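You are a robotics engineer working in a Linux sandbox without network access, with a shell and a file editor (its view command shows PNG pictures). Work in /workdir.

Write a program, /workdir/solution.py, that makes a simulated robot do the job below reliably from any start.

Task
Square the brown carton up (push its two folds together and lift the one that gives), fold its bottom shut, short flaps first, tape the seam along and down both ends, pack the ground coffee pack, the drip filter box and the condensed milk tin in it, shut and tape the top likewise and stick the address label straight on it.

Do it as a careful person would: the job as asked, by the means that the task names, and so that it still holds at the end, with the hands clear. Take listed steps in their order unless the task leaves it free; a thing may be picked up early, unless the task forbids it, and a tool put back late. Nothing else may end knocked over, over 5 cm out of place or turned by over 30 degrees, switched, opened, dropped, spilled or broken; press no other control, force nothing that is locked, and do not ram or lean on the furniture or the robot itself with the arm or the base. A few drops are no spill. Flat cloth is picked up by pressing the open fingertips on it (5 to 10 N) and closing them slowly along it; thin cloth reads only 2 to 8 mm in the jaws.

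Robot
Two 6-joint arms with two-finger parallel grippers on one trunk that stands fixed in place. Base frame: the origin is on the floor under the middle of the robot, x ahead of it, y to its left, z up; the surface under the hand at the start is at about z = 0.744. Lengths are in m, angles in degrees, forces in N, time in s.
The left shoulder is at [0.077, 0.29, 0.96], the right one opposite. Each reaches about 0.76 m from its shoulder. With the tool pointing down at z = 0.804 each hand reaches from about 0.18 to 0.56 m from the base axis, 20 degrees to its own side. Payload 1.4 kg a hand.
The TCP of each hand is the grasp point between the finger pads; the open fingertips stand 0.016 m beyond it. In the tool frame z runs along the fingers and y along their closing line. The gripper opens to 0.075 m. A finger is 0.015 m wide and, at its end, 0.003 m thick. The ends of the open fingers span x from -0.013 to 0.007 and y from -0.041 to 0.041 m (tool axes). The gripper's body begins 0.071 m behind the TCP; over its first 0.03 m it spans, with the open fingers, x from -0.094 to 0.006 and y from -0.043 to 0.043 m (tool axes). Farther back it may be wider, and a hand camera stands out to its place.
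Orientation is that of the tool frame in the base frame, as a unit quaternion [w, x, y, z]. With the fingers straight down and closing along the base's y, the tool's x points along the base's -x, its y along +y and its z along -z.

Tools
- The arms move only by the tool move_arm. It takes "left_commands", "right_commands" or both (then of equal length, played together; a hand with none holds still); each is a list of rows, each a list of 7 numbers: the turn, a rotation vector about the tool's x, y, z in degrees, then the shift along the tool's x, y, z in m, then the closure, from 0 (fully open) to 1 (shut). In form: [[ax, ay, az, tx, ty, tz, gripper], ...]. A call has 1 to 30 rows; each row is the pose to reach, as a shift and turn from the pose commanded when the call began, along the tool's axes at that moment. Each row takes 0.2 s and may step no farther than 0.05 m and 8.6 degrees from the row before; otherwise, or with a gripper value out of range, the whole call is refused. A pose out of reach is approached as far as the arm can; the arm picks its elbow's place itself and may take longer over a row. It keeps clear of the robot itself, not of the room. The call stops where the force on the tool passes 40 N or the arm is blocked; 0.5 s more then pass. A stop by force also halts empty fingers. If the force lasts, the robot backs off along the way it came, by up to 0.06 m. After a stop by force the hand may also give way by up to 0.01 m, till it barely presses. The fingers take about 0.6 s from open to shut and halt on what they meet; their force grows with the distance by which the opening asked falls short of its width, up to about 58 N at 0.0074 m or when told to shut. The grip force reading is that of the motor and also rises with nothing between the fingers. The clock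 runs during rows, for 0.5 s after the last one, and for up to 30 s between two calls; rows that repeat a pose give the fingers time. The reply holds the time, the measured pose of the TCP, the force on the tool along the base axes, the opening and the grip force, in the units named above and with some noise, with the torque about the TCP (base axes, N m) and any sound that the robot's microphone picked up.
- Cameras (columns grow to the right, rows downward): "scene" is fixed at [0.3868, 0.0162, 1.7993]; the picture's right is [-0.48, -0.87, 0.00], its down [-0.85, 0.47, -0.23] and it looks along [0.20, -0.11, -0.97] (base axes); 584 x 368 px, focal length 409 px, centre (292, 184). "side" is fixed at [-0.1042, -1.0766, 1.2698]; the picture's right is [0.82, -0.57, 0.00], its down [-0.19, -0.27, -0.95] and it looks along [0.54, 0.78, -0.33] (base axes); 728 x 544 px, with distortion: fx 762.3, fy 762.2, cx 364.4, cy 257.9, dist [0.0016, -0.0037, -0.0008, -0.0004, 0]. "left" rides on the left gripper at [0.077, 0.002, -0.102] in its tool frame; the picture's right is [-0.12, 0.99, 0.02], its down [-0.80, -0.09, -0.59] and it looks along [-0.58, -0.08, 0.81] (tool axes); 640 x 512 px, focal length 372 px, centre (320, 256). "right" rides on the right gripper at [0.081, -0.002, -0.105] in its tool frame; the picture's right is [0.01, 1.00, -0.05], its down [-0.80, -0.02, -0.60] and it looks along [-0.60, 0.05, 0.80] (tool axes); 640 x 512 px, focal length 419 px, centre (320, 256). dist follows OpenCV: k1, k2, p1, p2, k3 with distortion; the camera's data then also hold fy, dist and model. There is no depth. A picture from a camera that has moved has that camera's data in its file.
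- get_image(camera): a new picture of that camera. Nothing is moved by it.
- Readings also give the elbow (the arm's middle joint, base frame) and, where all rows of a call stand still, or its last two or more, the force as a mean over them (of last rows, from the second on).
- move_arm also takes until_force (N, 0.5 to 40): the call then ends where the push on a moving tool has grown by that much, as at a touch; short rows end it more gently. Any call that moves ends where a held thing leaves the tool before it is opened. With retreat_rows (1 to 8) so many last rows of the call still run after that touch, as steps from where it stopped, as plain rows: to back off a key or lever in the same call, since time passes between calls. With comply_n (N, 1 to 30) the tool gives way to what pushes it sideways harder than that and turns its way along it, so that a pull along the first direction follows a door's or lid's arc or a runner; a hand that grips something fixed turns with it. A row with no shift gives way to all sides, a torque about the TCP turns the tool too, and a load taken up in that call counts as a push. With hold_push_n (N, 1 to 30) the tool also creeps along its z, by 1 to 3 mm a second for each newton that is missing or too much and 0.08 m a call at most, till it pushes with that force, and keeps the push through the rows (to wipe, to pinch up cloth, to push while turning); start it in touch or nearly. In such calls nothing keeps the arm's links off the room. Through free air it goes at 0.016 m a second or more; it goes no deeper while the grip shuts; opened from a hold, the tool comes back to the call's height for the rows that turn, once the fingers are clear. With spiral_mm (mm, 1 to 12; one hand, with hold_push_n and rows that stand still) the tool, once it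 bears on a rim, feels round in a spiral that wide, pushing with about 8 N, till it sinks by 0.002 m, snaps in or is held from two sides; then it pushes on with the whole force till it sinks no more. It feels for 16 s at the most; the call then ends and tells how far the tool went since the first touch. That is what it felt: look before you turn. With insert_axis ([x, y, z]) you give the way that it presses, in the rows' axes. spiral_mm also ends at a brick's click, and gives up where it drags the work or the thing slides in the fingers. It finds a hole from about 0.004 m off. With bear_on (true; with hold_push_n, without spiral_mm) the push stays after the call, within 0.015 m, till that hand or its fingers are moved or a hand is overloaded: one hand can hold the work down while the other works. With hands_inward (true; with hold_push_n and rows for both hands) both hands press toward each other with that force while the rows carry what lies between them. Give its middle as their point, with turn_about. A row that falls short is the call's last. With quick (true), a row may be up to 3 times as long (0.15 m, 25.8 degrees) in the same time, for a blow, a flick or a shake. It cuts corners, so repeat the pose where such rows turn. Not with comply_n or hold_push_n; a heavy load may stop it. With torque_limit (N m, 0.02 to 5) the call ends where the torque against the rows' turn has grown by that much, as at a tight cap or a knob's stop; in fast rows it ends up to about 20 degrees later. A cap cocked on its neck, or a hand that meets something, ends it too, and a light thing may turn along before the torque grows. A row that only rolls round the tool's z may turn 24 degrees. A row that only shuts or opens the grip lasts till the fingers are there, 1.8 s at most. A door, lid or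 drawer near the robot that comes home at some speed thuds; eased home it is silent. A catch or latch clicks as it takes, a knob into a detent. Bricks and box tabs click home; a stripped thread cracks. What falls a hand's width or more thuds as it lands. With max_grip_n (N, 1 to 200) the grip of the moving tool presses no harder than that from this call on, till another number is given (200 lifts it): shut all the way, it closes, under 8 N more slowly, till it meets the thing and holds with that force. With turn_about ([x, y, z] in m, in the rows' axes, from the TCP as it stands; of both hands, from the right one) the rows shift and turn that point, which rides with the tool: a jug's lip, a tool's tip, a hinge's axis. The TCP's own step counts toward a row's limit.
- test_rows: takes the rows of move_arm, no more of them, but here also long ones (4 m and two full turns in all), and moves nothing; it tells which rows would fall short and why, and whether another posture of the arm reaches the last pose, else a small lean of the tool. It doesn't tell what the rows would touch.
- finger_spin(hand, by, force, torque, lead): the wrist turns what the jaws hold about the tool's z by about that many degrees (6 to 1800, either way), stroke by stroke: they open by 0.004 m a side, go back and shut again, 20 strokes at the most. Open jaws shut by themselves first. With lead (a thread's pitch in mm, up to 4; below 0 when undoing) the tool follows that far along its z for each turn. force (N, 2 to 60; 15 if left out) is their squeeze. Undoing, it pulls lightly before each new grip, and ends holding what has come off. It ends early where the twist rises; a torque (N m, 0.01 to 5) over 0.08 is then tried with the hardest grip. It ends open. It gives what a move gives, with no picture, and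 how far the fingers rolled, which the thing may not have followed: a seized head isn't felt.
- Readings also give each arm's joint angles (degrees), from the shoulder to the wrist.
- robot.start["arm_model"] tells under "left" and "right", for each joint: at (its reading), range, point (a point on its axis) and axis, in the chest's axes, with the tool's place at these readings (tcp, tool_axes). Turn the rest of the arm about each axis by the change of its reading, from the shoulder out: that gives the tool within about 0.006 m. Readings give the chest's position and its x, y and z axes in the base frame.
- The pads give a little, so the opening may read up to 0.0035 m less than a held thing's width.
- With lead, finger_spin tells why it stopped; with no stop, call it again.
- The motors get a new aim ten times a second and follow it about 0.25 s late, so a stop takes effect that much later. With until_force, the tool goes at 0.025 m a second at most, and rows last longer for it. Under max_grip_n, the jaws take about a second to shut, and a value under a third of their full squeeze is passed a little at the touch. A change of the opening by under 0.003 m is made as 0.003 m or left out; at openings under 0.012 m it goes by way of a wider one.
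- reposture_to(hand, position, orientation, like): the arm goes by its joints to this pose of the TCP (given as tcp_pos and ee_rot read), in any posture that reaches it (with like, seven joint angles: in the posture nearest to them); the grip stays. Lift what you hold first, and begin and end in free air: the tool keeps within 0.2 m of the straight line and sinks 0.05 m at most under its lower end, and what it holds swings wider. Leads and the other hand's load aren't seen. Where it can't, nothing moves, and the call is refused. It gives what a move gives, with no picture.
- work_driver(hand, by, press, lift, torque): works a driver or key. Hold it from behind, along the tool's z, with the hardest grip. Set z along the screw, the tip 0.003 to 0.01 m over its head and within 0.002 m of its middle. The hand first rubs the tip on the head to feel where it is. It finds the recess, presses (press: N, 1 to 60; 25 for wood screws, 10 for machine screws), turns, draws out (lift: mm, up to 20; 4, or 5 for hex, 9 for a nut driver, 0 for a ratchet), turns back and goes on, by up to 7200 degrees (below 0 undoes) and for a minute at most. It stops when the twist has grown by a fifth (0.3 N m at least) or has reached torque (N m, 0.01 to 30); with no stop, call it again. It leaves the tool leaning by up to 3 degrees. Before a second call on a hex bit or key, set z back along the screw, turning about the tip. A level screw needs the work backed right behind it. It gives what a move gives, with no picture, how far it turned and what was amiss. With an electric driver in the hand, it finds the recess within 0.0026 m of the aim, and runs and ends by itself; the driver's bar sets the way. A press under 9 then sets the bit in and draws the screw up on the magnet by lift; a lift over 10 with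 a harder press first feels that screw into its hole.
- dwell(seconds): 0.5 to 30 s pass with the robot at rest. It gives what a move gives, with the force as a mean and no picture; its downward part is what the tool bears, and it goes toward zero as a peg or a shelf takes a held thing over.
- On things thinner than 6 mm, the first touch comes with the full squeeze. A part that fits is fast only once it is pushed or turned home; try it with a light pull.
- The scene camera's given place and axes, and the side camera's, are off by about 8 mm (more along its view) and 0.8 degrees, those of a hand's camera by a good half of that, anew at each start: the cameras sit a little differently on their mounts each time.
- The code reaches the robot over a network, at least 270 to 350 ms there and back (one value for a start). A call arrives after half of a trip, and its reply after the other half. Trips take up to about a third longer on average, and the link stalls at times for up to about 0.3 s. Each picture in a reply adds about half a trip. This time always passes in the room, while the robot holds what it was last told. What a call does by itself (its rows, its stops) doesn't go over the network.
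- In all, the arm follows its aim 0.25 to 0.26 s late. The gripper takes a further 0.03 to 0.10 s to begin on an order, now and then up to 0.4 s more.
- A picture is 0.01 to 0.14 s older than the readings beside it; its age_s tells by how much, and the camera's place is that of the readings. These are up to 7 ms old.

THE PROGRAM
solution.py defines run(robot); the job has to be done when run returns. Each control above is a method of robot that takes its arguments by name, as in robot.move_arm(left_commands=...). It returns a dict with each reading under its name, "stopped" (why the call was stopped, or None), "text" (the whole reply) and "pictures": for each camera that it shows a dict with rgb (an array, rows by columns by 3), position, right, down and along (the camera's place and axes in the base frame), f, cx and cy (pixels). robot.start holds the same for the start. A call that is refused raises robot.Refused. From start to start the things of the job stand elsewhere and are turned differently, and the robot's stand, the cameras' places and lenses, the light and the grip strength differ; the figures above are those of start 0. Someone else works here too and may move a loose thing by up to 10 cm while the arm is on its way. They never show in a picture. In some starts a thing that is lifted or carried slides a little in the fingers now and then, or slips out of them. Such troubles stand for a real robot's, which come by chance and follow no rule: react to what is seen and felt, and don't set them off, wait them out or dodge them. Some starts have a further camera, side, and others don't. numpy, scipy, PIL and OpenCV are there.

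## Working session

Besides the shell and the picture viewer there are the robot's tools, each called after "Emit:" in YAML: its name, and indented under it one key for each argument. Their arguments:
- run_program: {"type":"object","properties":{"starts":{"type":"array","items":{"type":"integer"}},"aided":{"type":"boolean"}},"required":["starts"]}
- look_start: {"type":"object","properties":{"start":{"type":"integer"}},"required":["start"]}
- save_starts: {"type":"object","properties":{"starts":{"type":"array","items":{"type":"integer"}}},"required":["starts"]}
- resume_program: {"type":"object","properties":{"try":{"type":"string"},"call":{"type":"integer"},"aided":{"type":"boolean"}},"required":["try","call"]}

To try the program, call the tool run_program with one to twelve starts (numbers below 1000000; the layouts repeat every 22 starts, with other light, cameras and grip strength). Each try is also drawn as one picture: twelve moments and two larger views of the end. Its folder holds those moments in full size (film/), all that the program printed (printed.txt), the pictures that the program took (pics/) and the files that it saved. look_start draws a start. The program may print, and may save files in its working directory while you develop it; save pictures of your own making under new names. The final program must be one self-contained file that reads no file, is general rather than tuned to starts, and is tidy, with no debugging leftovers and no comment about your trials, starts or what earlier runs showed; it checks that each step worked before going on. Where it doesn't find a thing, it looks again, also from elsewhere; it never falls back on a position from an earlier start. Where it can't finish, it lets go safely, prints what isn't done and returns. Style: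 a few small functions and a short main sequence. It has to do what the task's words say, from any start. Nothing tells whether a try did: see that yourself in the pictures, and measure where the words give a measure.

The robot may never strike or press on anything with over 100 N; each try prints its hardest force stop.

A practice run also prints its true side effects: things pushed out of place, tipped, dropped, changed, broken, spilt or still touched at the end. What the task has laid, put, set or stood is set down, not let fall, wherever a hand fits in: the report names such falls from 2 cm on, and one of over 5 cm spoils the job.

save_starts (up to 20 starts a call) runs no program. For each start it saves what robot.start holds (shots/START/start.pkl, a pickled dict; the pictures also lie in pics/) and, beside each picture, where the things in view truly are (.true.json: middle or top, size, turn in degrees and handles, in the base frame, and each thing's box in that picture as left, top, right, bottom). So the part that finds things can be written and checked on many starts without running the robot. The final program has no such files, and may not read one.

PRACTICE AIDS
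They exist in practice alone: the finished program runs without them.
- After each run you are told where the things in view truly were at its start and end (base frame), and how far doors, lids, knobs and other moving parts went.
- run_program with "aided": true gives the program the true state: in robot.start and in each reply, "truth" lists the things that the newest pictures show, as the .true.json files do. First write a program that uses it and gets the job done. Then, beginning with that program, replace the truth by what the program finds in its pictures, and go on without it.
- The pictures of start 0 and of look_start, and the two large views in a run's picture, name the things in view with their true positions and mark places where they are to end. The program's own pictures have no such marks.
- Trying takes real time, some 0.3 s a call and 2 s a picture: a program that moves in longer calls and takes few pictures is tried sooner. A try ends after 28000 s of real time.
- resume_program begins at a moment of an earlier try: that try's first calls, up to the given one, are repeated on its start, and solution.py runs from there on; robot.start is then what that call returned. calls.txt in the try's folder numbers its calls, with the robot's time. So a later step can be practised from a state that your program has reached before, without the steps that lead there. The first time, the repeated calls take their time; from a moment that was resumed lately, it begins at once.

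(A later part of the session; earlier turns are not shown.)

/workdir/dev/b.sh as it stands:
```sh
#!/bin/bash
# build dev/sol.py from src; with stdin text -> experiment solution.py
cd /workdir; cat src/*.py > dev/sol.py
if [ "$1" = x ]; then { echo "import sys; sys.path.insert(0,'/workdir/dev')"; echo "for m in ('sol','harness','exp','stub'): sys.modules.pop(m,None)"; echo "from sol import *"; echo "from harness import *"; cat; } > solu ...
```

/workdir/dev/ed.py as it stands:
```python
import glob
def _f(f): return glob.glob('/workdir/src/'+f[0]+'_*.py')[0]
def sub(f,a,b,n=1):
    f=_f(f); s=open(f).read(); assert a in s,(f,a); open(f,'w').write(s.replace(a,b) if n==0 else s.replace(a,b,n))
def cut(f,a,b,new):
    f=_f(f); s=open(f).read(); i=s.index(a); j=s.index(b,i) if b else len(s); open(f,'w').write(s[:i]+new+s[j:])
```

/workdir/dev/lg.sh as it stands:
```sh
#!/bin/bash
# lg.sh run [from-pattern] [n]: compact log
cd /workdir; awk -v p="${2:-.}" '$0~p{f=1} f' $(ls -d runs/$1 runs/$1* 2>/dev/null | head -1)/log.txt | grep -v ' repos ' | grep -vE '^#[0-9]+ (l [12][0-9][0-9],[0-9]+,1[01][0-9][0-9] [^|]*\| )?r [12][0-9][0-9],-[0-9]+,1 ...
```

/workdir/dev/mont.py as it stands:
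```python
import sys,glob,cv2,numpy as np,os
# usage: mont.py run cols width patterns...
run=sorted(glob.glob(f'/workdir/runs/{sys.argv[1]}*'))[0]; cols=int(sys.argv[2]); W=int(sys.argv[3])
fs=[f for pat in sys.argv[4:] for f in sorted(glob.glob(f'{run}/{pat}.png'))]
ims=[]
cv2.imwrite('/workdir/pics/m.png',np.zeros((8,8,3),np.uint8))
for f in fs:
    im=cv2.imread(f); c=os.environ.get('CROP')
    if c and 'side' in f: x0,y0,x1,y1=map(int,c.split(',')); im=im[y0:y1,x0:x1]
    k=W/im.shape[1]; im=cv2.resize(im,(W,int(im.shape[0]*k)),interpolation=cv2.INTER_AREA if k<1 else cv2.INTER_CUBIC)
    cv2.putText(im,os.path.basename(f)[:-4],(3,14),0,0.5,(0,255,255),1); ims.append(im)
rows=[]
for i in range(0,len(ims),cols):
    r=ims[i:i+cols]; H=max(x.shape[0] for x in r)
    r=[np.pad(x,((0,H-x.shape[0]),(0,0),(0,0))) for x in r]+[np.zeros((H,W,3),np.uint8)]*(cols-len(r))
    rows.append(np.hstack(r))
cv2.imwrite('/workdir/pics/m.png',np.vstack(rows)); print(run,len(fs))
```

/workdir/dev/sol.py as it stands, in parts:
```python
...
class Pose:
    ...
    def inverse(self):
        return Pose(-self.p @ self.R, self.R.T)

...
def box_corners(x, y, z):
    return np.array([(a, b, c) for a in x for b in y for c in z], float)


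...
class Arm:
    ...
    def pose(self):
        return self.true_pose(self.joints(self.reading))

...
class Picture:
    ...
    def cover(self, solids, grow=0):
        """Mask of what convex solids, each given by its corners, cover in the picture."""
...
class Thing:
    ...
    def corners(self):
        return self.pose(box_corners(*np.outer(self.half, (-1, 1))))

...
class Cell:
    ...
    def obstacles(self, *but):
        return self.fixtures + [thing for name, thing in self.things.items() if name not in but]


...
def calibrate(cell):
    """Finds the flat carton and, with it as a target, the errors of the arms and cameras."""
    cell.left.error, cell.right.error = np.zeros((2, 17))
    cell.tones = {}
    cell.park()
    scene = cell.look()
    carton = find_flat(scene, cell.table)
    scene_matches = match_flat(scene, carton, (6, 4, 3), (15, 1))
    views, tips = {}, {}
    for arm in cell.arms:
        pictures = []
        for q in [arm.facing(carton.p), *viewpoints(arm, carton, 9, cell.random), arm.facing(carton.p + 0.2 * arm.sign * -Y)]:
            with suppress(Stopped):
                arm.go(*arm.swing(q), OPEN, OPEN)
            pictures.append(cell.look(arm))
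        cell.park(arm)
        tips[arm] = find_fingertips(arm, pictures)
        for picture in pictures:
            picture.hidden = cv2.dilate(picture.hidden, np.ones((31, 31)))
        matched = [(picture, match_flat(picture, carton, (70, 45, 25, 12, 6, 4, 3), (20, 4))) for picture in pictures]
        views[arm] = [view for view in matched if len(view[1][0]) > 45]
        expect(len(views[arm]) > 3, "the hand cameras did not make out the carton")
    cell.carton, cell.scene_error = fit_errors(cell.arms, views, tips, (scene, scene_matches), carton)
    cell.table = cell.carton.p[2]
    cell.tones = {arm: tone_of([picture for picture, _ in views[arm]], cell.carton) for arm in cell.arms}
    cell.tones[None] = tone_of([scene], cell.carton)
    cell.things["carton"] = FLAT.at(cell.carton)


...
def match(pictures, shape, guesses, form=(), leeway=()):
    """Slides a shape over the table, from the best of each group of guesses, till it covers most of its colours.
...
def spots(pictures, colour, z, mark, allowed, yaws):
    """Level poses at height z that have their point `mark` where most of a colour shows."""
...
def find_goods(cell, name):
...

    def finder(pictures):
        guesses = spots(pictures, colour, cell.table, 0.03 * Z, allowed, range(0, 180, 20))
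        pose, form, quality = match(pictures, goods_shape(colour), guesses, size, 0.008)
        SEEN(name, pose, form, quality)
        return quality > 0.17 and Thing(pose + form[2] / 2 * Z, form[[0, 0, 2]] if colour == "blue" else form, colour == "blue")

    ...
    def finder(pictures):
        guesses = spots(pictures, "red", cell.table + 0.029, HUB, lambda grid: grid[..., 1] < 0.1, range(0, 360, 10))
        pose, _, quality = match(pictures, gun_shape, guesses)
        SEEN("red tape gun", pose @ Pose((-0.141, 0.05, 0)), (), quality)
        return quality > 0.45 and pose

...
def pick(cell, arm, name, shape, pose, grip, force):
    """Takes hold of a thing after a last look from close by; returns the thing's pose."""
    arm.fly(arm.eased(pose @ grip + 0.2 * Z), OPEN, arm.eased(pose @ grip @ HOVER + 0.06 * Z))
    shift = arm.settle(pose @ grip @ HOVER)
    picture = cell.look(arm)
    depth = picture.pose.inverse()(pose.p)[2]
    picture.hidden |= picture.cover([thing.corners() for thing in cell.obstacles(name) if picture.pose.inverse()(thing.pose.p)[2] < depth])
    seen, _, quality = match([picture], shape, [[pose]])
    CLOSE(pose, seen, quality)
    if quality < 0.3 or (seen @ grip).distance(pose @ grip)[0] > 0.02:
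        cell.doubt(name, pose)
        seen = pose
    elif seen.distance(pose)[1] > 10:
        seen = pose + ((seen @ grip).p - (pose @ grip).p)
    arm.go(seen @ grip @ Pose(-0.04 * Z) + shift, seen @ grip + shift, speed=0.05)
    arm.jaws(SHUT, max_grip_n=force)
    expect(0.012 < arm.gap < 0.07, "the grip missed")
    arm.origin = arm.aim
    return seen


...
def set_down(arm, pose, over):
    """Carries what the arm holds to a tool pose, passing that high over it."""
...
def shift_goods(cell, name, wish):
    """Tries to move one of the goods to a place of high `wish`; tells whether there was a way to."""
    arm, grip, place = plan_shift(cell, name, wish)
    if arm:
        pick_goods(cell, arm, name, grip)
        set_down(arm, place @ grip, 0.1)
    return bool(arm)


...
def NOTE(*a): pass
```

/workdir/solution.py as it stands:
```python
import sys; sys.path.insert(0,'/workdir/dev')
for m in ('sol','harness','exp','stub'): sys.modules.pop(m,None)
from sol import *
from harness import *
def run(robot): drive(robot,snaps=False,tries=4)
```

```bash
cd /workdir; for r in runs/085*; do echo "== $r"; grep -E "STOPPED|FAILED|NOTE sight|NOTE tape|stopped in" $r/log.txt | cut -c1-150 | uniq -c | head -9; done; W=260 dev/lg.sh 085_start145 'MARK cleared' 5; W=260 dev/lg.sh 085_start167 'MARK cleared' 4; W=200 dev/lg.sh 085_start136 'MARK drip' 40 | grep -v '^#'
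```

```text
== runs/085_start136
      1   NOTE sight -0.003 -0.011 [-16 -23] [  0 -17] 2.539
      1   NOTE tape [54. 54. 53. 49. 50. 49. 47. 45. 44. 43. 43. 78. 76. 48. 42.]
      1 FAILED the condensed milk tin cannot be brought within reach
== runs/085_start137
      1   NOTE sight -0.001 0.002 [ -6 -19] [ -9 -17] 2.523
      1   NOTE tape [43. 43. 44. 43. 42. 41. 41. 37. 37. 35. 36. 69. 61. 52. 52.]
      1   NOTE sight -0.002 0.008 [  0 -23] [-10 -20] 2.475
      1   NOTE tape [46. 43. 54. 50. 49. 50. 47. 49. 45. 46. 46. 74. 69. 69. 61.]
== runs/085_start142
      1 #227 r 607,-491,850 d=12,3,-152/12 F=-1,0,0 g=0 stopped in row 5 (right hand): the held thing left the tool; the commanded pose is now the measured on
      1   NOTE STOPPED fetch_gun stopped in row 5 (right hand): the held thing left the tool; the commanded pose is now the measured one
      1   NOTE sight -0.008 -0.004 [-14 -34] [ -8 -20] 2.194
      1   NOTE tape [46. 45. 46. 44. 46. 44. 41. 41. 42. 45. 42. 84. 83. 48. 47.]
      1   NOTE sight -0.007 -0.001 [-10 -24] [ -8 -12] 2.274
      1   NOTE tape [58. 59. 50. 49. 48. 50. 51. 50. 47. 47. 48. 82. 81. 58. 56.]
      1 #620 r 470,-378,842 d=69,-25,23/11 F=-3,1,0 g=0 stopped in row 11 (right hand): the held thing left the tool; the commanded pose is now the measured o
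      1   NOTE STOPPED bring_gun stopped in row 11 (right hand): the held thing left the tool; the commanded pose is now the measured one
== runs/085_start143
      1   NOTE sight -0.001 -0.001 [ -9 -22] [ -7 -20] 2.544
      1   NOTE tape [58. 57. 55. 53. 52. 51. 50. 48. 48. 47. 46. 85. 82. 53. 49.]
      1   NOTE sight -0.003 0.001 [ -9 -24] [-10 -19] 2.518
      1   NOTE tape [57. 59. 66. 64. 64. 63. 62. 61. 60. 59. 58. 85. 86. 67. 68.]
== runs/085_start145
      1   NOTE STOPPED clear_away the ground coffee pack has been moved
      7   NOTE STOPPED drag_flat a pose was out of reach
      1 FAILED a pose was out of reach
== runs/085_start146
      1   NOTE STOPPED bring_gun the gun has been moved
      1   NOTE sight -0.013 -0.006 [-15 -26] [-4 -7] 2.404
      1   NOTE tape [51. 51. 42. 40. 40. 39. 38. 37. 37. 36. 36. 59. 58. 38. 39.]
      1   NOTE STOPPED pack the ground coffee pack has been moved
      1   NOTE STOPPED pack the condensed milk tin has been moved
      1   NOTE sight -0.012 -0.005 [-13 -25] [-3 -7] 2.388
      1   NOTE tape [50. 51. 52. 48. 47. 47. 47. 47. 46. 46. 46. 58. 58. 47. 50.]
== runs/085_start147
      1   NOTE sight -0.001 -0.009 [-10 -20] [  2 -18] 2.521
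      1   NOTE tape [ 1. -0. 42. 41. 38. 38. 36. 37. 36. 34. 34. 73. 70. 43. 41.]
      1   NOTE STOPPED shut_and_tape the tape has gaps
      1   NOTE sight -0.003 -0.023 [-26 -24] [  5 -19] 2.058
      1   NOTE tape [-1. -0. 43. 40. 39. 37. 37. 37. 34. 34. 34. 74. 74. 40. 39.]
      1   NOTE STOPPED shut_and_tape the tape has gaps
      1   NOTE sight -0.001 -0.001 [  1 -24] [  2 -22] 2.314
      1   NOTE tape [48. 48. 42. 38. 39. 38. 37. 37. 35. 34. 33. 74. 73. 45. 42.]
      1   NOTE sight -0.001 -0.003 [ -7 -20] [ -3 -18] 2.437
== runs/085_start148
      1   NOTE STOPPED bring_gun the gun has been moved
      1   NOTE sight -0.006 -0.013 [ -8 -26] [ 15 -18] 2.382
      1   NOTE tape [56. 54. 43. 40. 42. 40. 37. 38. 39. 37. 37. 66. 67. 38. 36.]
      1   NOTE sight -0.009 -0.005 [-11 -26] [  0 -10] 2.45
      1   NOTE tape [50. 50. 53. 46. 47. 45. 45. 42. 43. 42. 43. 66. 65. 51. 49.]
      1   NOTE STOPPED bring_gun the gun has been moved
== runs/085_start149
      1   NOTE sight -0.001 -0.008 [-16 -20] [ -5 -19] 2.564
      1   NOTE tape [58. 58. 54. 52. 51. 50. 48. 48. 47. 46. 46. 60. 59. 36. 32.]
      1   NOTE sight 0.001 -0.01 [ -9 -21] [  5 -23] 2.519
      1   NOTE tape [54. 54. 62. 60. 59. 60. 58. 57. 56. 55. 54. 62. 61. 50. 47.]
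== runs/085_start150
      1   NOTE sight -0.01 -0.011 [-17 -20] [ 0 -3] 2.378
      1   NOTE tape [55. 53. 51. 48. 47. 46. 45. 44. 44. 42. 41. 72. 71. 38. 42.]
      1   NOTE sight -0.005 -0.003 [ -9 -19] [ -4 -11] 2.277
      1   NOTE tape [52. 51. 58. 55. 55. 54. 53. 53. 51. 51. 50. 71. 66. 54. 52.]
== runs/085_start159
      1   NOTE sight -0.008 0.006 [ -5 -26] [-14 -14] 2.339
      1   NOTE tape [47. 52. 56. 51. 51. 53. 54. 47. 46. 44. 45. 57. 53. 42. 39.]
      1   NOTE sight -0.008 0.008 [ -3 -29] [-15 -17] 2.339
      1   NOTE tape [52. 52. 66. 61. 61. 61. 58. 57. 58. 59. 53. 58. 55. 41. 44.]
      1 #603 l 662,-79,829 d=2,11,2/4 F=-7,3,5 g=23 stopped in row 1 (left hand): the force on the tool passed its limit at 40 N (the readings are from after 
== runs/085_start167
      1   NOTE STOPPED clear_away the ground coffee pack has been moved
      7   NOTE STOPPED drag_flat a pose was out of reach
      1 FAILED a pose was out of reach
MARK cleared 154
  SEEN carton 292,-201 -115 0 q=0.95 err 2,3,-56/1 [291,-195,737 yaw -116 tilt 0] lw=2
#159 l 342,-125,791 d=-5,4,-1/1 F=0,0,2 g=0 | r 213,-370,825 d=-1,2,28/1 F=0,0,1 g=0 right OOR: row 20 (row 20: the arm would meet the robot's body; short by 0.028 m and 0.0 degrees)
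  NOTE STOPPED drag_flat a pose was out of reach
#160 r 214,-386,986 d=3,-2,-1/2 F=0,2,-2 g=0
MARK cleared 155
  SEEN carton 294,-200 -115 0 q=0.90 err 0,2,-56/1 [291,-195,737 yaw -116 tilt 0] lw=2
#160 l 346,-126,791 d=-4,2,-1/1 F=1,1,2 g=0 | r 215,-371,820 d=-1,0,24/1 F=0,1,1 g=0 right OOR: row 20 (row 20: the arm would meet the robot's body; short by 0.024 m and 0.0 degrees)
  NOTE STOPPED drag_flat a pose was out of reach
MARK drip 386
  SEEN carton 402,-264 -62 -1 q=0.90 err -2,3,1/0 [472,-234,795 yaw -62 tilt 90] 
  SEEN conden 525,272 1 60,57,60 q=0.61 err 1,1/44 true 60,60,61
  CLOSE 0,-4 9 q=0.53
  SEEN carton 402,-264 -62 -1 q=0.90 err -2,3,1/0 [472,-234,795 yaw -62 tilt 90] 
  SEEN conden 586,130 -87 74,57,73 q=0.36 err 255,178/-34 true 60,60,61
FAILED the condensed milk tin cannot be brought within reach
MARK end 417
```

```bash
cd /workdir && python3 dev/mont.py 085_start136 3 600 '41[5-7]_p_*'; W=200 dev/lg.sh 085_start159 'NOTE label grip' 12; W=200 dev/lg.sh 085_start147 'NOTE sight' 26
```

```text
/workdir/runs/085_start136 3
  NOTE label grip -1 0.6
#597 l 613,-49,929 d=0,-1,1/1 F=-1,0,1 g=38
#598 l 626,-62,839 d=-1,-2,0/1 F=-4,4,2 g=38
#599 l 627,-59,839 d=0,0,-1/0 F=2,-1,0 g=38
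  CLOSE 0,0 1 q=0.73
#602 l 663,-82,833 d=3,8,6/3 F=-26,17,14 g=38
#603 l 662,-79,829 d=2,11,2/4 F=-7,3,5 g=23 stopped in row 1 (left hand): the force on the tool passed its limit at 40 N (the readings are from after the stop)
#604 l 659,-75,820 d=-3,3,-9/2 F=-11,7,2 g=0
#605 l 619,-40,896 d=0,-2,-3/1 F=5,-4,-2 g=0
#606 l 619,-40,979 d=1,-2,0/2 F=0,0,-2 g=0
#607 r 223,-275,1067 d=0,2,0/1 F=1,1,0 g=74
  SEEN carton 442,-256 -52 0 q=0.92 err 0,1,2/0 [509,-217,800 yaw -52 tilt 90] btf=90 ftf=90 ltf=90 rtf=90
  NOTE sight -0.001 -0.009 [-10 -20] [  2 -18] 2.521
#236 r 517,-301,1057 d=-2,-1,6/1 F=3,-1,-2 g=22
#237 r 505,-281,1056 d=26,-24,20/14 F=2,-6,-2 g=22
  NOTE feel 90 [127.   3. -65.]
#238 r 496,-272,1141 d=3,0,9/2 F=4,-1,-1 g=22 rip, rip
#239 r 489,-267,1134 d=8,-1,19/5 F=1,0,4 g=22 rip
  NOTE feel 0 [102.  -3.  12.]
#240 r 466,-238,1134 d=13,-1,21/6 F=4,-1,4 g=22 rip
#241 l 438,-109,956 d=4,1,0/2 F=-4,3,-1 g=0
#242 l 433,-113,922 d=9,-22,43/14 F=0,-1,20 g=0
#243 r 334,-81,1107 d=10,-3,26/7 F=0,-2,5 g=22 rip, rip, rip, rip
#244 r 284,-23,1079 d=7,-11,14/8 F=1,-2,0 g=22 rip, rip
#245 r 248,7,1042 d=1,0,3/1 F=0,0,-3 g=22
#246 r 263,-12,1042 d=-4,16,2/7 F=-7,7,-2 g=22
  NOTE feel -90 [-112.   -4.  -18.]
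#247 r 270,-18,1000 d=-3,16,4/6 F=-6,4,0 g=22
#248 r 284,-34,1026 d=0,-1,4/1 F=1,0,-7 g=22
#249 r 278,-24,1180 d=2,1,5/1 F=-1,-3,-7 g=22 snap
#250 l 478,-79,971 d=6,-2,5/2 F=-5,1,-1 g=0
#251 l 234,295,1105 d=1,2,1/1 F=1,-1,1 g=0
#253 r 558,-344,1191 d=2,-3,8/2 F=-5,2,-9 g=22
#254 r 557,-342,1192 d=1,-1,9/2 F=-4,2,-7 g=22
#255 r 516,-550,1013 d=0,2,8/1 F=-6,7,-8 g=22
#257 r 520,-551,797 d=4,1,6/1 F=-5,4,-2 g=22
#258 r 521,-551,773 d=4,1,7/1 F=0,0,-2 g=22
#259 r 518,-552,764 d=2,0,-1/0 F=-2,1,2 g=75
```

View /workdir/pics/m.png

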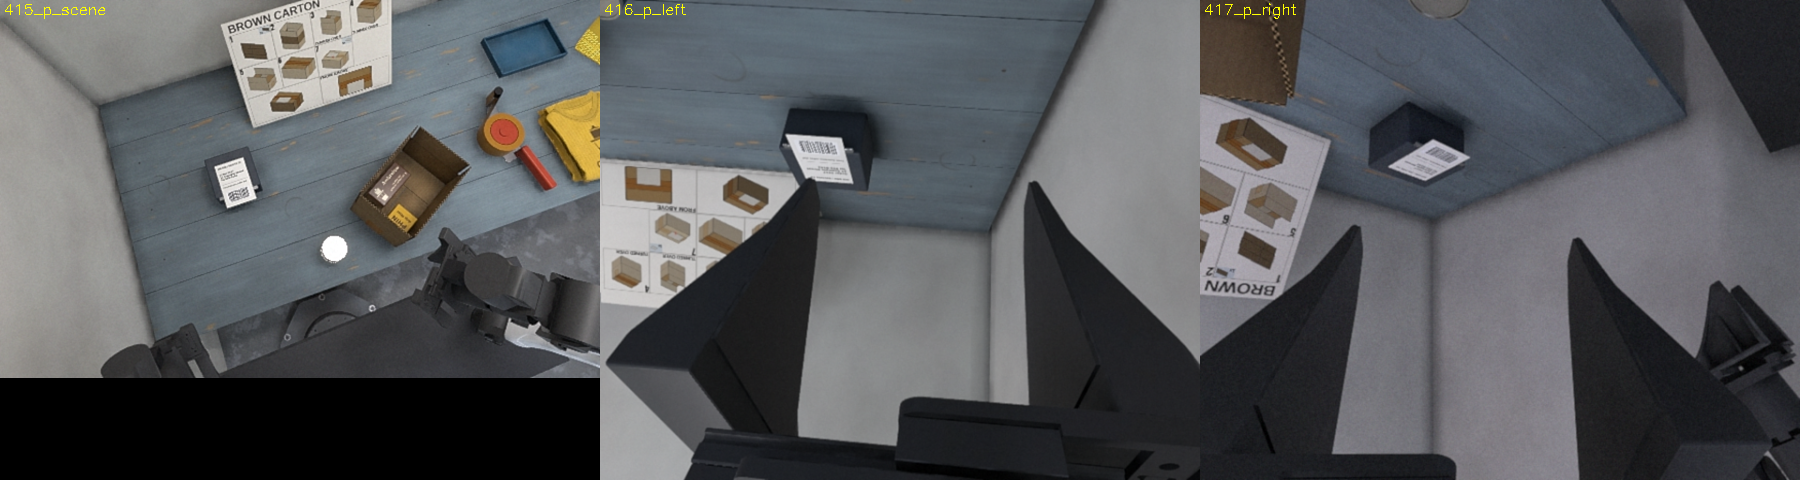

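```bash
cd /workdir && python3 - <<'E'
import glob,re
for run in sorted(glob.glob('runs/08[235]*')):
    L=open(run+'/log.txt').read()
    for m in re.finditer(r'NOTE sight (\S+) (\S+)(.*?)NOTE tape \[ *(\S+) +(\S+)',L,re.S):
        f=re.findall(r'NOTE feel \S+ \[(.*?)\]',m[3]); f=[','.join(str(int(float(x))) for x in a.split()) for a in f]
        tail=m[3][m[3].rfind('NOTE feel'):].split('\n')[1:4]; pre=m[3][:m[3].rfind('NOTE feel')].split('\n')[-4:-1]
        snd='|'.join(''.join(w[0] for w in re.findall(r'rip|snap',l)) for l in pre+tail)
        print(run[-3:],m[1],m[2],*f,snd,m[4],m[5])
E
```

```text
t70 -0.001 -0.004 127,5,-65 105,-2,14 -117,0,-21 ||r|r|| 49. 49.
t70 -0.001 0.005 127,5,-65 104,0,14 -121,2,-23 ||r|rsr|| 64. 60.
t73 -0.008 -0.003 127,5,-65 101,-5,10 -111,-4,-18 ||r|r|| 58. 53.
t73 -0.009 -0.037 127,1,-67 103,-5,11 -112,-4,-19 ||r|rsr|| 60. 58.
t75 -0.0 -0.003 125,4,-65 106,-1,14 -112,-6,-22 ||r|r|| 53. 48.
t75 0.003 -0.006 124,4,-66 105,-3,13 -116,-3,-24 ||r|rsr|| 49. 49.
t77 -0.012 -0.002 125,3,-65 103,-3,12 -119,2,-22 ||r|r|| 50. 49.
t77 -0.009 0.0 126,2,-67 102,-4,11 -117,-2,-21 ||r|rsr|| 54. 50.
t78 -0.006 -0.003 126,4,-66 106,-1,14 -115,-2,-20 ||r|r|| 45. 41.
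t78 -0.006 -0.0 124,4,-66 105,-2,13 -118,-1,-22 ||r|rsr|| 63. 62.
t81 -0.012 -0.003 128,3,-65 103,-5,12 -118,0,-22 ||r|r|| 67. 65.
t81 -0.013 -0.003 129,4,-66 102,-2,13 -117,-1,-22 ||r|rsr|| 58. 59.
t82 -0.008 -0.005 126,5,-64 102,-4,11 -115,-3,-19 ||r|r|| 91. 91.
t82 -0.009 -0.005 126,2,-67 104,-2,13 -117,-1,-21 ||r|rsr|| 77. 77.
t83 -0.002 -0.007 126,3,-66 107,-1,15 -120,0,-23 ||r|r|| 58. 56.
t83 0.002 -0.0 127,3,-67 103,-2,13 -115,-3,-22 ||r|rsr|| 56. 55.
t85 -0.013 -0.011 123,4,-66 106,-2,13 -115,-4,-22 ||r|r|| 82. 90.
t85 -0.012 -0.004 125,2,-68 103,-3,12 -119,-1,-24 ||r|rsr|| 58. 63.
t86 -0.001 -0.007 125,4,-65 105,-1,13 -113,-3,-20 ||r|r|| 73. 73.
t86 -0.001 -0.002 124,2,-66 103,-3,12 -116,-1,-21 ||r|rsr|| 80. 77.
t87 -0.009 -0.007 128,3,-64 102,-5,11 -117,-2,-20 ||r|r|| 69. 68.
t87 -0.008 -0.001 127,4,-66 99,-4,10 -118,-1,-22 ||r|rsr|| 58. 59.
100 -0.003 -0.001 125,2,-66 104,-2,12 -117,-2,-23 ||r|r|| 45. 47.
100 -0.005 0.001 127,3,-67 106,0,14 -118,-1,-21 ||r|rsr|| 58. 58.
t88 -0.008 0.001 131,3,-63 102,-3,12 -109,-6,-16 ||r|r|| 68. 70.
t88 -0.012 -0.001 131,5,-64 105,-2,13 -115,-2,-20 ||r|rsr|| 69. 70.
t89 -0.001 -0.004 125,5,-64 102,-2,12 -116,1,-18 ||r|r|| 44. 43.
t89 -0.003 0.0 126,3,-66 107,-1,14 -116,1,-19 ||r|rsr|| 44. 43.
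t93 -0.007 -0.001 129,3,-65 99,-5,10 -112,-5,-20 |||r|| 57. 60.
t93 -0.0 0.006 126,2,-67 104,0,13 -118,-2,-23 ||r|rsr|| 62. 56.
136 -0.003 -0.011 126,4,-65 103,-2,12 -117,-1,-20 rr|||r||s 54. 54.
137 -0.001 0.002 127,3,-64 106,-1,15 -116,-3,-22 rr||r|r||s 43. 43.
137 -0.002 0.008 126,2,-66 104,2,14 -118,-2,-23 rr||r|rsr||s 46. 43.
142 -0.008 -0.004 133,5,-63 97,-8,9 -110,-5,-18 rr||r|r||s 46. 45.
142 -0.007 -0.001 124,4,-67 101,-4,10 -115,-6,-23 r||r|rsr||s 58. 59.
143 -0.001 -0.001 124,3,-67 105,0,14 -118,1,-21 rr||r|r||s 58. 57.
143 -0.003 0.001 124,3,-68 105,-2,14 -121,1,-22 rr||r|rsr||s 57. 59.
146 -0.013 -0.006 129,2,-65 102,1,13 -114,-2,-20 rr||r|r||s 51. 51.
146 -0.012 -0.005 126,2,-66 103,-3,12 -119,-1,-23 r||r|rsr||s 50. 51.
147 -0.001 -0.009 127,3,-65 102,-3,12 -112,-4,-18 rr|||||s 1. -0.
147 -0.003 -0.023 129,4,-67 103,-2,13 -113,-2,-21 |s|||| -1. -0.
147 -0.001 -0.001 126,2,-66 102,-3,11 -112,-3,-16 rr||r|r||s 48. 48.
147 -0.001 -0.003 126,2,-66 105,-2,12 -116,-2,-21 rr||r|rsr||s 48. 45.
148 -0.006 -0.013 128,2,-66 103,-4,13 -113,-3,-19 rr||r|r||s 56. 54.
148 -0.009 -0.005 126,2,-67 104,-4,12 -116,-3,-21 rr||r|rsr||s 50. 50.
149 -0.001 -0.008 124,3,-66 105,0,14 -120,0,-24 rrr||r|r||s 58. 58.
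149 0.001 -0.01 124,2,-67 105,0,14 -119,-1,-23 rr||r|rsr||s 54. 54.
150 -0.01 -0.011 127,4,-66 103,-4,11 -113,-6,-22 r||r|r||s 55. 53.
150 -0.005 -0.003 131,3,-64 99,-5,9 -113,-8,-23 rr||r|rsr||s 52. 51.
159 -0.008 0.006 129,3,-65 102,-3,11 -114,-3,-20 rr||r|r||s 47. 52.
159 -0.008 0.008 128,3,-66 104,-3,13 -114,-4,-21 rr||r|rsr||s 52. 52.
```

```bash
cd /workdir && grep -n -B3 "NOTE tape" runs/085_start147/log.txt | cut -c1-110 | head -16; ls runs/085_start147/*_left.png | sed 's/.*\///' | tr '\n' ' '
```

```text
213-  SEEN carton 444,-211 -48 0 q=0.91 err -2,2,2/-1 [386,-264,871 yaw -47 tilt 90] btf=2
214-#266 r 520,-384,990 d=-1,0,-1/0 F=-5,1,-2 g=75
215-#268 r 525,-383,1032 d=4,1,0/1 F=-5,0,-3 g=75
216:  NOTE tape [ 1. -0. 42. 41. 38. 38. 36. 37. 36. 34. 34. 73. 70. 43. 41.]
--
272-#326 r 548,-387,992 d=3,-2,1/0 F=-6,1,-1 g=75
273-#327 repos r 544,-387,988  F=7,0,3 g=75
274-#329 r 545,-387,1030 d=0,-1,-2/1 F=7,0,3 g=75
275:  NOTE tape [-1. -0. 43. 40. 39. 37. 37. 37. 34. 34. 34. 74. 74. 40. 39.]
--
340-#398 r 518,-392,992 d=0,1,0/1 F=-5,0,-3 g=75
341-#399 repos r 516,-393,990  F=2,1,2 g=75
342-#401 r 520,-393,1034 d=3,0,2/1 F=-6,0,-2 g=75
343:  NOTE tape [48. 48. 42. 38. 39. 38. 37. 37. 35. 34. 33. 74. 73. 45. 42.]
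--
596-  SEEN carton 441,-248 -53 -1 q=0.90 err -1,1,1/-1 [499,-201,797 yaw -52 tilt 90] btf=90 ftf=90 ltf=90 rtf
```

```bash
cd /workdir && python3 dev/mont.py 085_start147 3 600 '265_p_left' '325_p_left' '397_p_left' 235_p_left 295_p_left 368_p_left
```

```text
/workdir/runs/085_start147 6
```

View /workdir/pics/m.png

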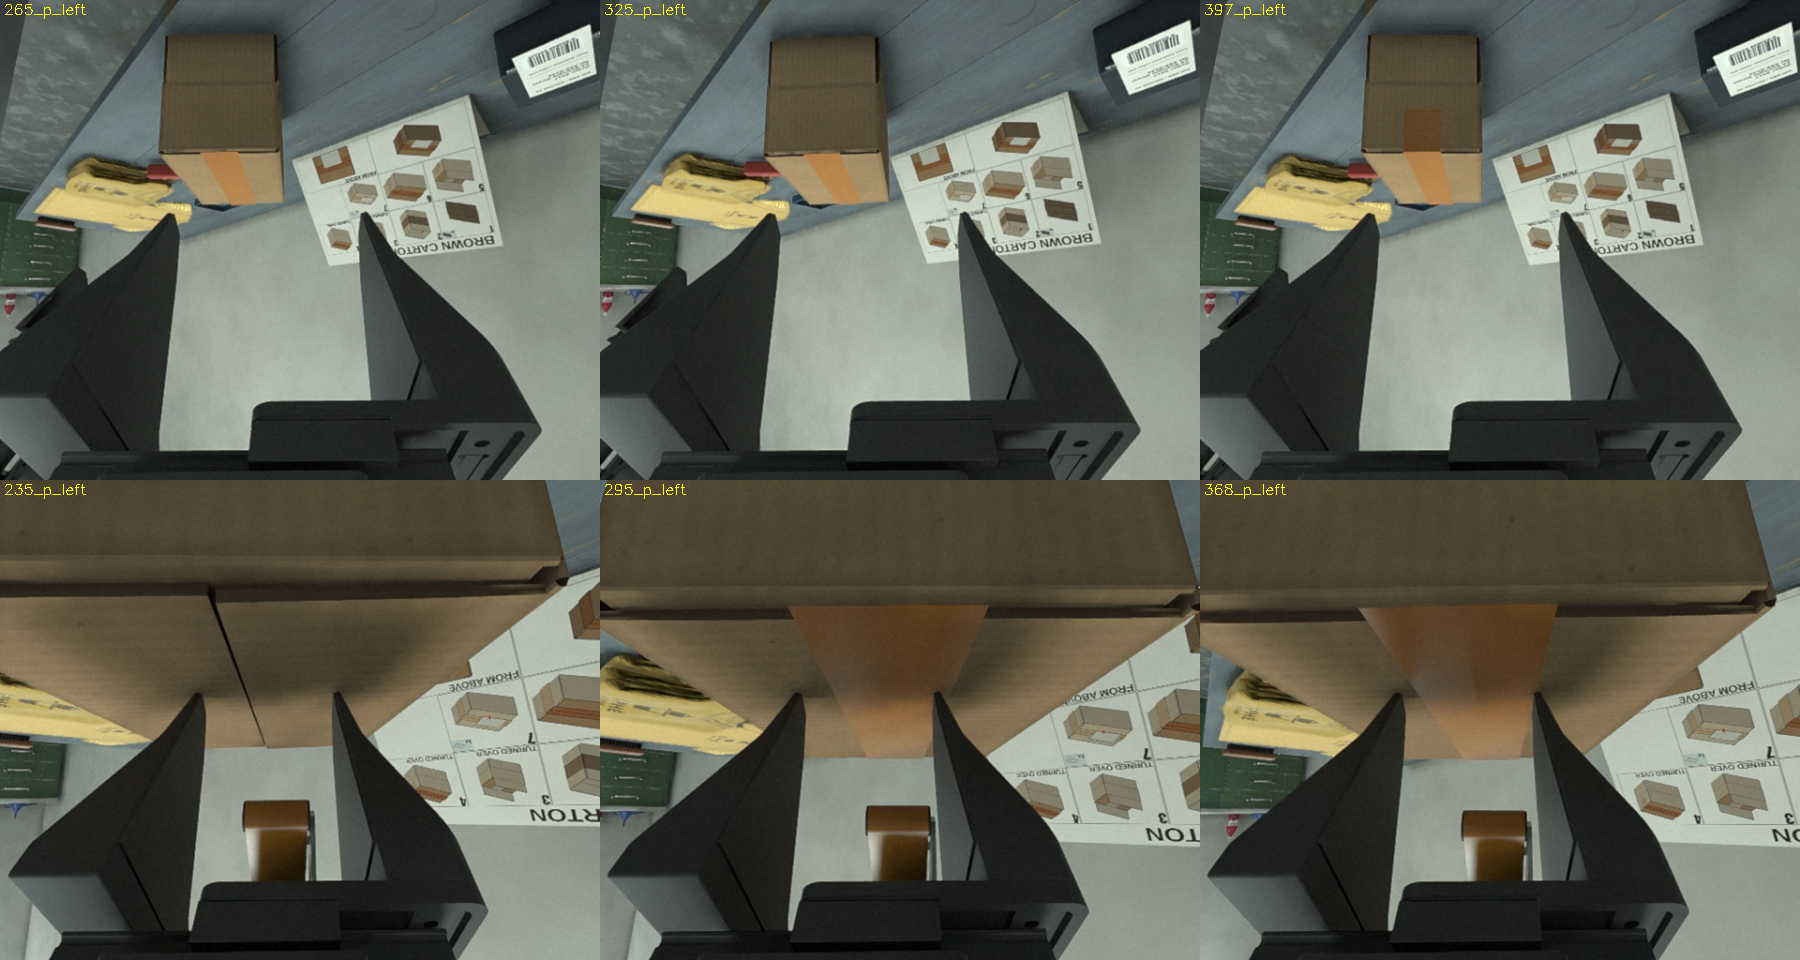

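```bash
cd /workdir && cat dev/reg2.py; cat src/c_pictures.py
```

```text
"""re-fits the SEEN looks of runs; prints mean/sd/max errors old vs new"""
from p2 import *
import sol,harness,re,collections
from multiprocessing import Pool
SH={f'{"LS"[d==SHORT]}{a}/{b}':carton_shape(d,a,b) for d in (LONG,SHORT) for a,b in ((0,0),(0,36),(65,65),(90,90))}
def go(run):
    out=[]; n=0
    for l in open(run+'/log.txt'):
        if l[0]=='#': n=int(l[1:].split()[0])
        if 'SEEN' not in l or 'err ?' in l or 'leafl' in l: continue
        fs=[]
        for k,cam in ((1,'scene'),(2,'[lr]*'),(3,'right')):
            g=glob.glob(f'{run}/{n+k:03d}_p_{cam}.pkl')
            if not g: break
            fs+=g
        if not fs: continue
        L=[loadpic(f) for f in fs]; st=pickle.load(open(f'{run}/st/state_{n+len(fs)}.pkl','rb')); c=L[-1][1]; after=pickle.loads(st['cell'])
        c.survey=lambda p:[x[0] for x in L]
        class P: T=L[-1][2]; gauge=st['gauge']; n=snap=mark=0; seen=collections.defaultdict(int); carton=lambda:''
        got=[]; harness.log=lambda *a:got.append(' '.join(map(str,a))); hooks(P,c)
        kind=l.split()[1]
        try:
            if kind=='carton':
                if float(re.search(r'q=(\S+)',l)[1])<.68: continue
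                ks=[k for k,s in SH.items() if np.allclose(np.ptp(s()[0][1],axis=0),2*after.things['carton'].half)]
                if not ks: continue
                k=SH[ks[0]]()[0][1]; g=after.things['carton'].pose@Pose(-(k.min(0)+k.max(0))/2)
                find_carton(c,SH[ks[0]],g+.01*X); kind=ks[0]+('lying' if abs(g.R[2,2])<.5 else 'inv' if g.R[2,2]<0 else '')+f'_{len(fs)}'
            elif kind=='red': find_gun(c)
            elif kind=='addres': find_label(c)
            else: find_goods(c,[k for k in GOODS if k.startswith(kind)][0])
        except Failed: continue
        e=lambda s:[int(x) for x in re.split('[,/]',re.search(r'err (\S+)',s)[1])]+[100*float(re.search(r'q=(\S+)',s)[1])]
        out.append((kind,e(l),e(got[0]),run[-7:]+f'#{n}'))
    return out
if __name__=='__main__':
    R=sum(Pool(2).map(go,sorted(glob.glob(f'/workdir/runs/{sys.argv[1]}'))),[])
    for k in sorted({r[0] for r in R}):
        rs=[r for r in R if r[0]==k]; print(k,len(rs),*[f'| mean {I(np.mean(a,0))} sd {I(np.std(a,0))} max {I(np.abs(a).max(0)[:-1])} minq {a[:,-1].min():.0f}' for a in (np.array([r[i] for r in rs]) for i in (1,2))],max(rs,key=lambda r:max(map(abs,r[2][:2])))[3])
# ---------------------------------------------------------------- pictures

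class Picture:
    """A picture with its camera: `told` is the pose in its data, `pose` the corrected one."""

    def __init__(self, data):
        self.rgb = cv2.GaussianBlur(np.float32(data["rgb"]), (0, 0), 0.8) + 4
        R = Rotation.from_matrix(np.stack([data["right"], data["down"], data["along"]], 1)).as_matrix()
        self.told = self.pose = Pose(data["position"], R)
        self.f, self.centre = data["f"], np.array([data["cx"], data["cy"]]) - 0.5
        self.hidden = np.zeros(self.rgb.shape[:2], np.uint8)
        self.shades = np.log(self.rgb) @ np.float32([[1, -0.5, 0], [0, 1, 1], [-1, -0.5, 0]])  # warm, lime, light

    def project(self, points, pose=None):
        seen = (pose or self.pose).inverse()(points)
        return seen[..., :2] / np.maximum(seen[..., 2:], 0.02) * self.f + self.centre

    def rays(self, pixels):
        """Directions, in the camera's axes, through these pixels."""
        flat = (np.asarray(pixels) - self.centre) / self.f
        return np.concatenate([flat, np.ones_like(flat[..., :1])], -1)

    def sample(self, image, points):
        """The image's values where it shows a grid of points; nan outside the picture."""
        pixels = np.float32(self.project(points))
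        return cv2.remap(np.float32(image), pixels[..., 0], pixels[..., 1], cv2.INTER_LINEAR, borderValue=[np.nan] * 3)

    def cover(self, solids, grow=0):
        """Mask of what convex solids, each given by its corners, cover in the picture."""
        mask = np.zeros(self.rgb.shape[:2], np.uint8)
        for corners in solids:
            points = filled(corners, 9)
            points = points[self.pose.inverse()(points)[:, 2] > 0.02]
            if len(points):
                cv2.fillConvexPoly(mask, cv2.convexHull(np.int32(self.project(points).round())), 1)
        return cv2.dilate(mask, np.ones((2 * grow + 1,) * 2))

    def tints(self):
        """Warmth (red over blue) and greenness of each pixel, against the grey of the room."""
        warm, lime, _ = self.shades.transpose(2, 0, 1)
        grey = warm < np.percentile(warm, 10) + 0.25
        return warm - np.median(warm[grey]), lime - np.median(lime[grey])

    def cardness(self):
        """High on brown card, low on grey; nan on strong colours and behind the arms."""
        warm, lime = self.tints()
        vivid = np.uint8((warm > 0.95) | (lime > 0.2) | (lime < -0.12))
        vivid = cv2.dilate(cv2.morphologyEx(vivid, cv2.MORPH_OPEN, np.ones((5, 5))), np.ones((7, 7)))
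        return np.where(vivid | self.hidden, np.nan, self.rgb[..., 0] * (1 - np.exp(-warm)))


def find_edges(picture, image, points, along, outward, reach):
    """Pixels within `reach` of a model's edge points where the image falls most steeply outward."""
    at = picture.project(points)
    tangent = picture.project(points + 1e-3 * along) - at
    normal = np.c_[tangent[:, 1], -tangent[:, 0]] / np.linalg.norm(tangent, axis=1)[:, None]
    normal *= np.sign((normal * (picture.project(points + 1e-3 * outward) - at)).sum(1))[:, None]
    steps = np.arange(-reach, reach + 0.1, 0.5)
    lines = at[:, None] + normal[:, None] * steps[:, None]
    values = ndimage.map_coordinates(image, [lines[..., 1], lines[..., 0]], order=1, cval=np.nan)
    fall = np.nan_to_num(values[:, :-2] - values[:, 2:])
    best = np.clip(fall.argmax(1), 1, fall.shape[1] - 2)
    before, peak, after = (fall[np.arange(len(at)), best + k] for k in (-1, 0, 1))
    found = (peak > 3) & (before > 0) & (after > 0) & (peak >= np.maximum(before, after))
    offset = steps[best + 1] + 0.25 * (before - after) / np.minimum(before - 2 * peak + after, -1e-6)
    return found, (at + normal * offset[:, None])[found], normal[found]


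def hand_solids(pose, gap):
    """The fingers, body and camera of a hand as convex solids."""
    half = gap / 2
    finger = np.r_[box_corners((-0.013, 0.007), (half, half + 0.004), (TIP,)),
                   box_corners((-0.075, 0.007), (half, half + 0.034), (-0.071,))]
    return [pose(part) for part in (finger, finger * [1, -1, 1],
                                    box_corners((-0.094, 0.007), (-0.05, 0.05), (-0.071, -0.1)),
                                    box_corners((-0.08, -0.008), (-0.036, 0.036), (-0.1, -0.2)),
                                    box_corners((-0.02, 0.08), (-0.009, 0.009), (-0.11, -0.132)),
                                    box_corners((0.07, 0.105), (-0.016, 0.016), (-0.098, -0.135)))]


def arm_solids(arm):
    _, places, directions = arm.chain(arm.joints(arm.pose))
    places[5] -= 0.075 * arm.sign * directions[4]  # the wrist's motor stands out
    cube = box_corners(*[(-0.04, 0.04)] * 3)
    return hand_solids(arm.pose, arm.gap) + [np.r_[a + cube, b + cube] for a, b in zip(places[1:], places[2:])]


def arm_beads(arm, pose):
    """Points along the middle of the forearm, the wrist and the hand's body."""
    _, places, directions = arm.chain(arm.joints(pose))
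    return np.r_[np.linspace(places[2], places[3], 5), [places[4], places[4] - 0.075 * arm.sign * directions[4]],
                 pose(np.r_[box_corners((-0.078, -0.03), (-0.035, 0.035), (-0.085,)), [(0.09, 0, -0.117)]])]


def ground_grid(z, step=0.003):
    """Points of the level plane at height z over the whole workplace."""
    x, y = np.meshgrid(np.arange(0.0, 0.95, step), np.arange(-0.9, 0.55, step), indexing="ij")
    return np.stack([x, y, np.full_like(x, z)], -1)
```

```bash
cd /workdir/dev && python3 - <<'E'
from ed import *
sub('g','''    def finder(pictures):
        guesses = spots(pictures, colour, cell.table, 0.03 * Z''','''    def finder(pictures):
        if colour == "blue":
            pictures = without(pictures, cell.things["feeder"].corners())
        guesses = spots(pictures, colour, cell.table, 0.03 * Z''')
sub('g','''    for picture in pictures:
        picture.hidden |= picture.cover([gun(roll), gun(box_corners((-0.06, 0.02), (-0.015, 0.05), (-0.025, 0.025)))])
    return pictures
''','''    return without(pictures, gun(roll), gun(box_corners((-0.06, 0.02), (-0.015, 0.05), (-0.025, 0.025))))
''')
sub('c','''def find_edges(''','''def without(pictures, *solids):
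    """The pictures with these solids masked."""
    for picture in pictures:
        picture.hidden |= picture.cover(solids)
    return pictures


def find_edges(''')
sub('h','''    picture.hidden |= picture.cover([thing.corners() for thing in cell.obstacles(name) if picture.pose.inverse()(thing.pose.p)[2] < depth])
    seen, _, quality = match([picture], shape, [[pose]])
''','''    nearer = [thing.corners() for thing in cell.obstacles(name) if picture.pose.inverse()(thing.pose.p)[2] < depth]
    seen, _, quality = match(without([picture], *nearer), shape, [[pose]])
''')
sub('h','''        set_down(arm, place @ grip, 0.1)
''','''        set_down(arm, place @ grip, 0.1)
        cell.things[name].pose = place
''')
E
./b.sh; sed -e "s/if 'SEEN' not in l or/if 'SEEN conden' not in l or/" reg2.py > reg3.py; OMP_NUM_THREADS=1 timeout 560 python3 reg3.py '08[25]_*'
```

```text
conden 83 | mean 1,3,7,52 sd 9,26,29,9 max 80,234,45 minq 22 | mean 1,3,7,52 sd 9,26,29,9 max 80,234,45 minq 22 start79#170
```

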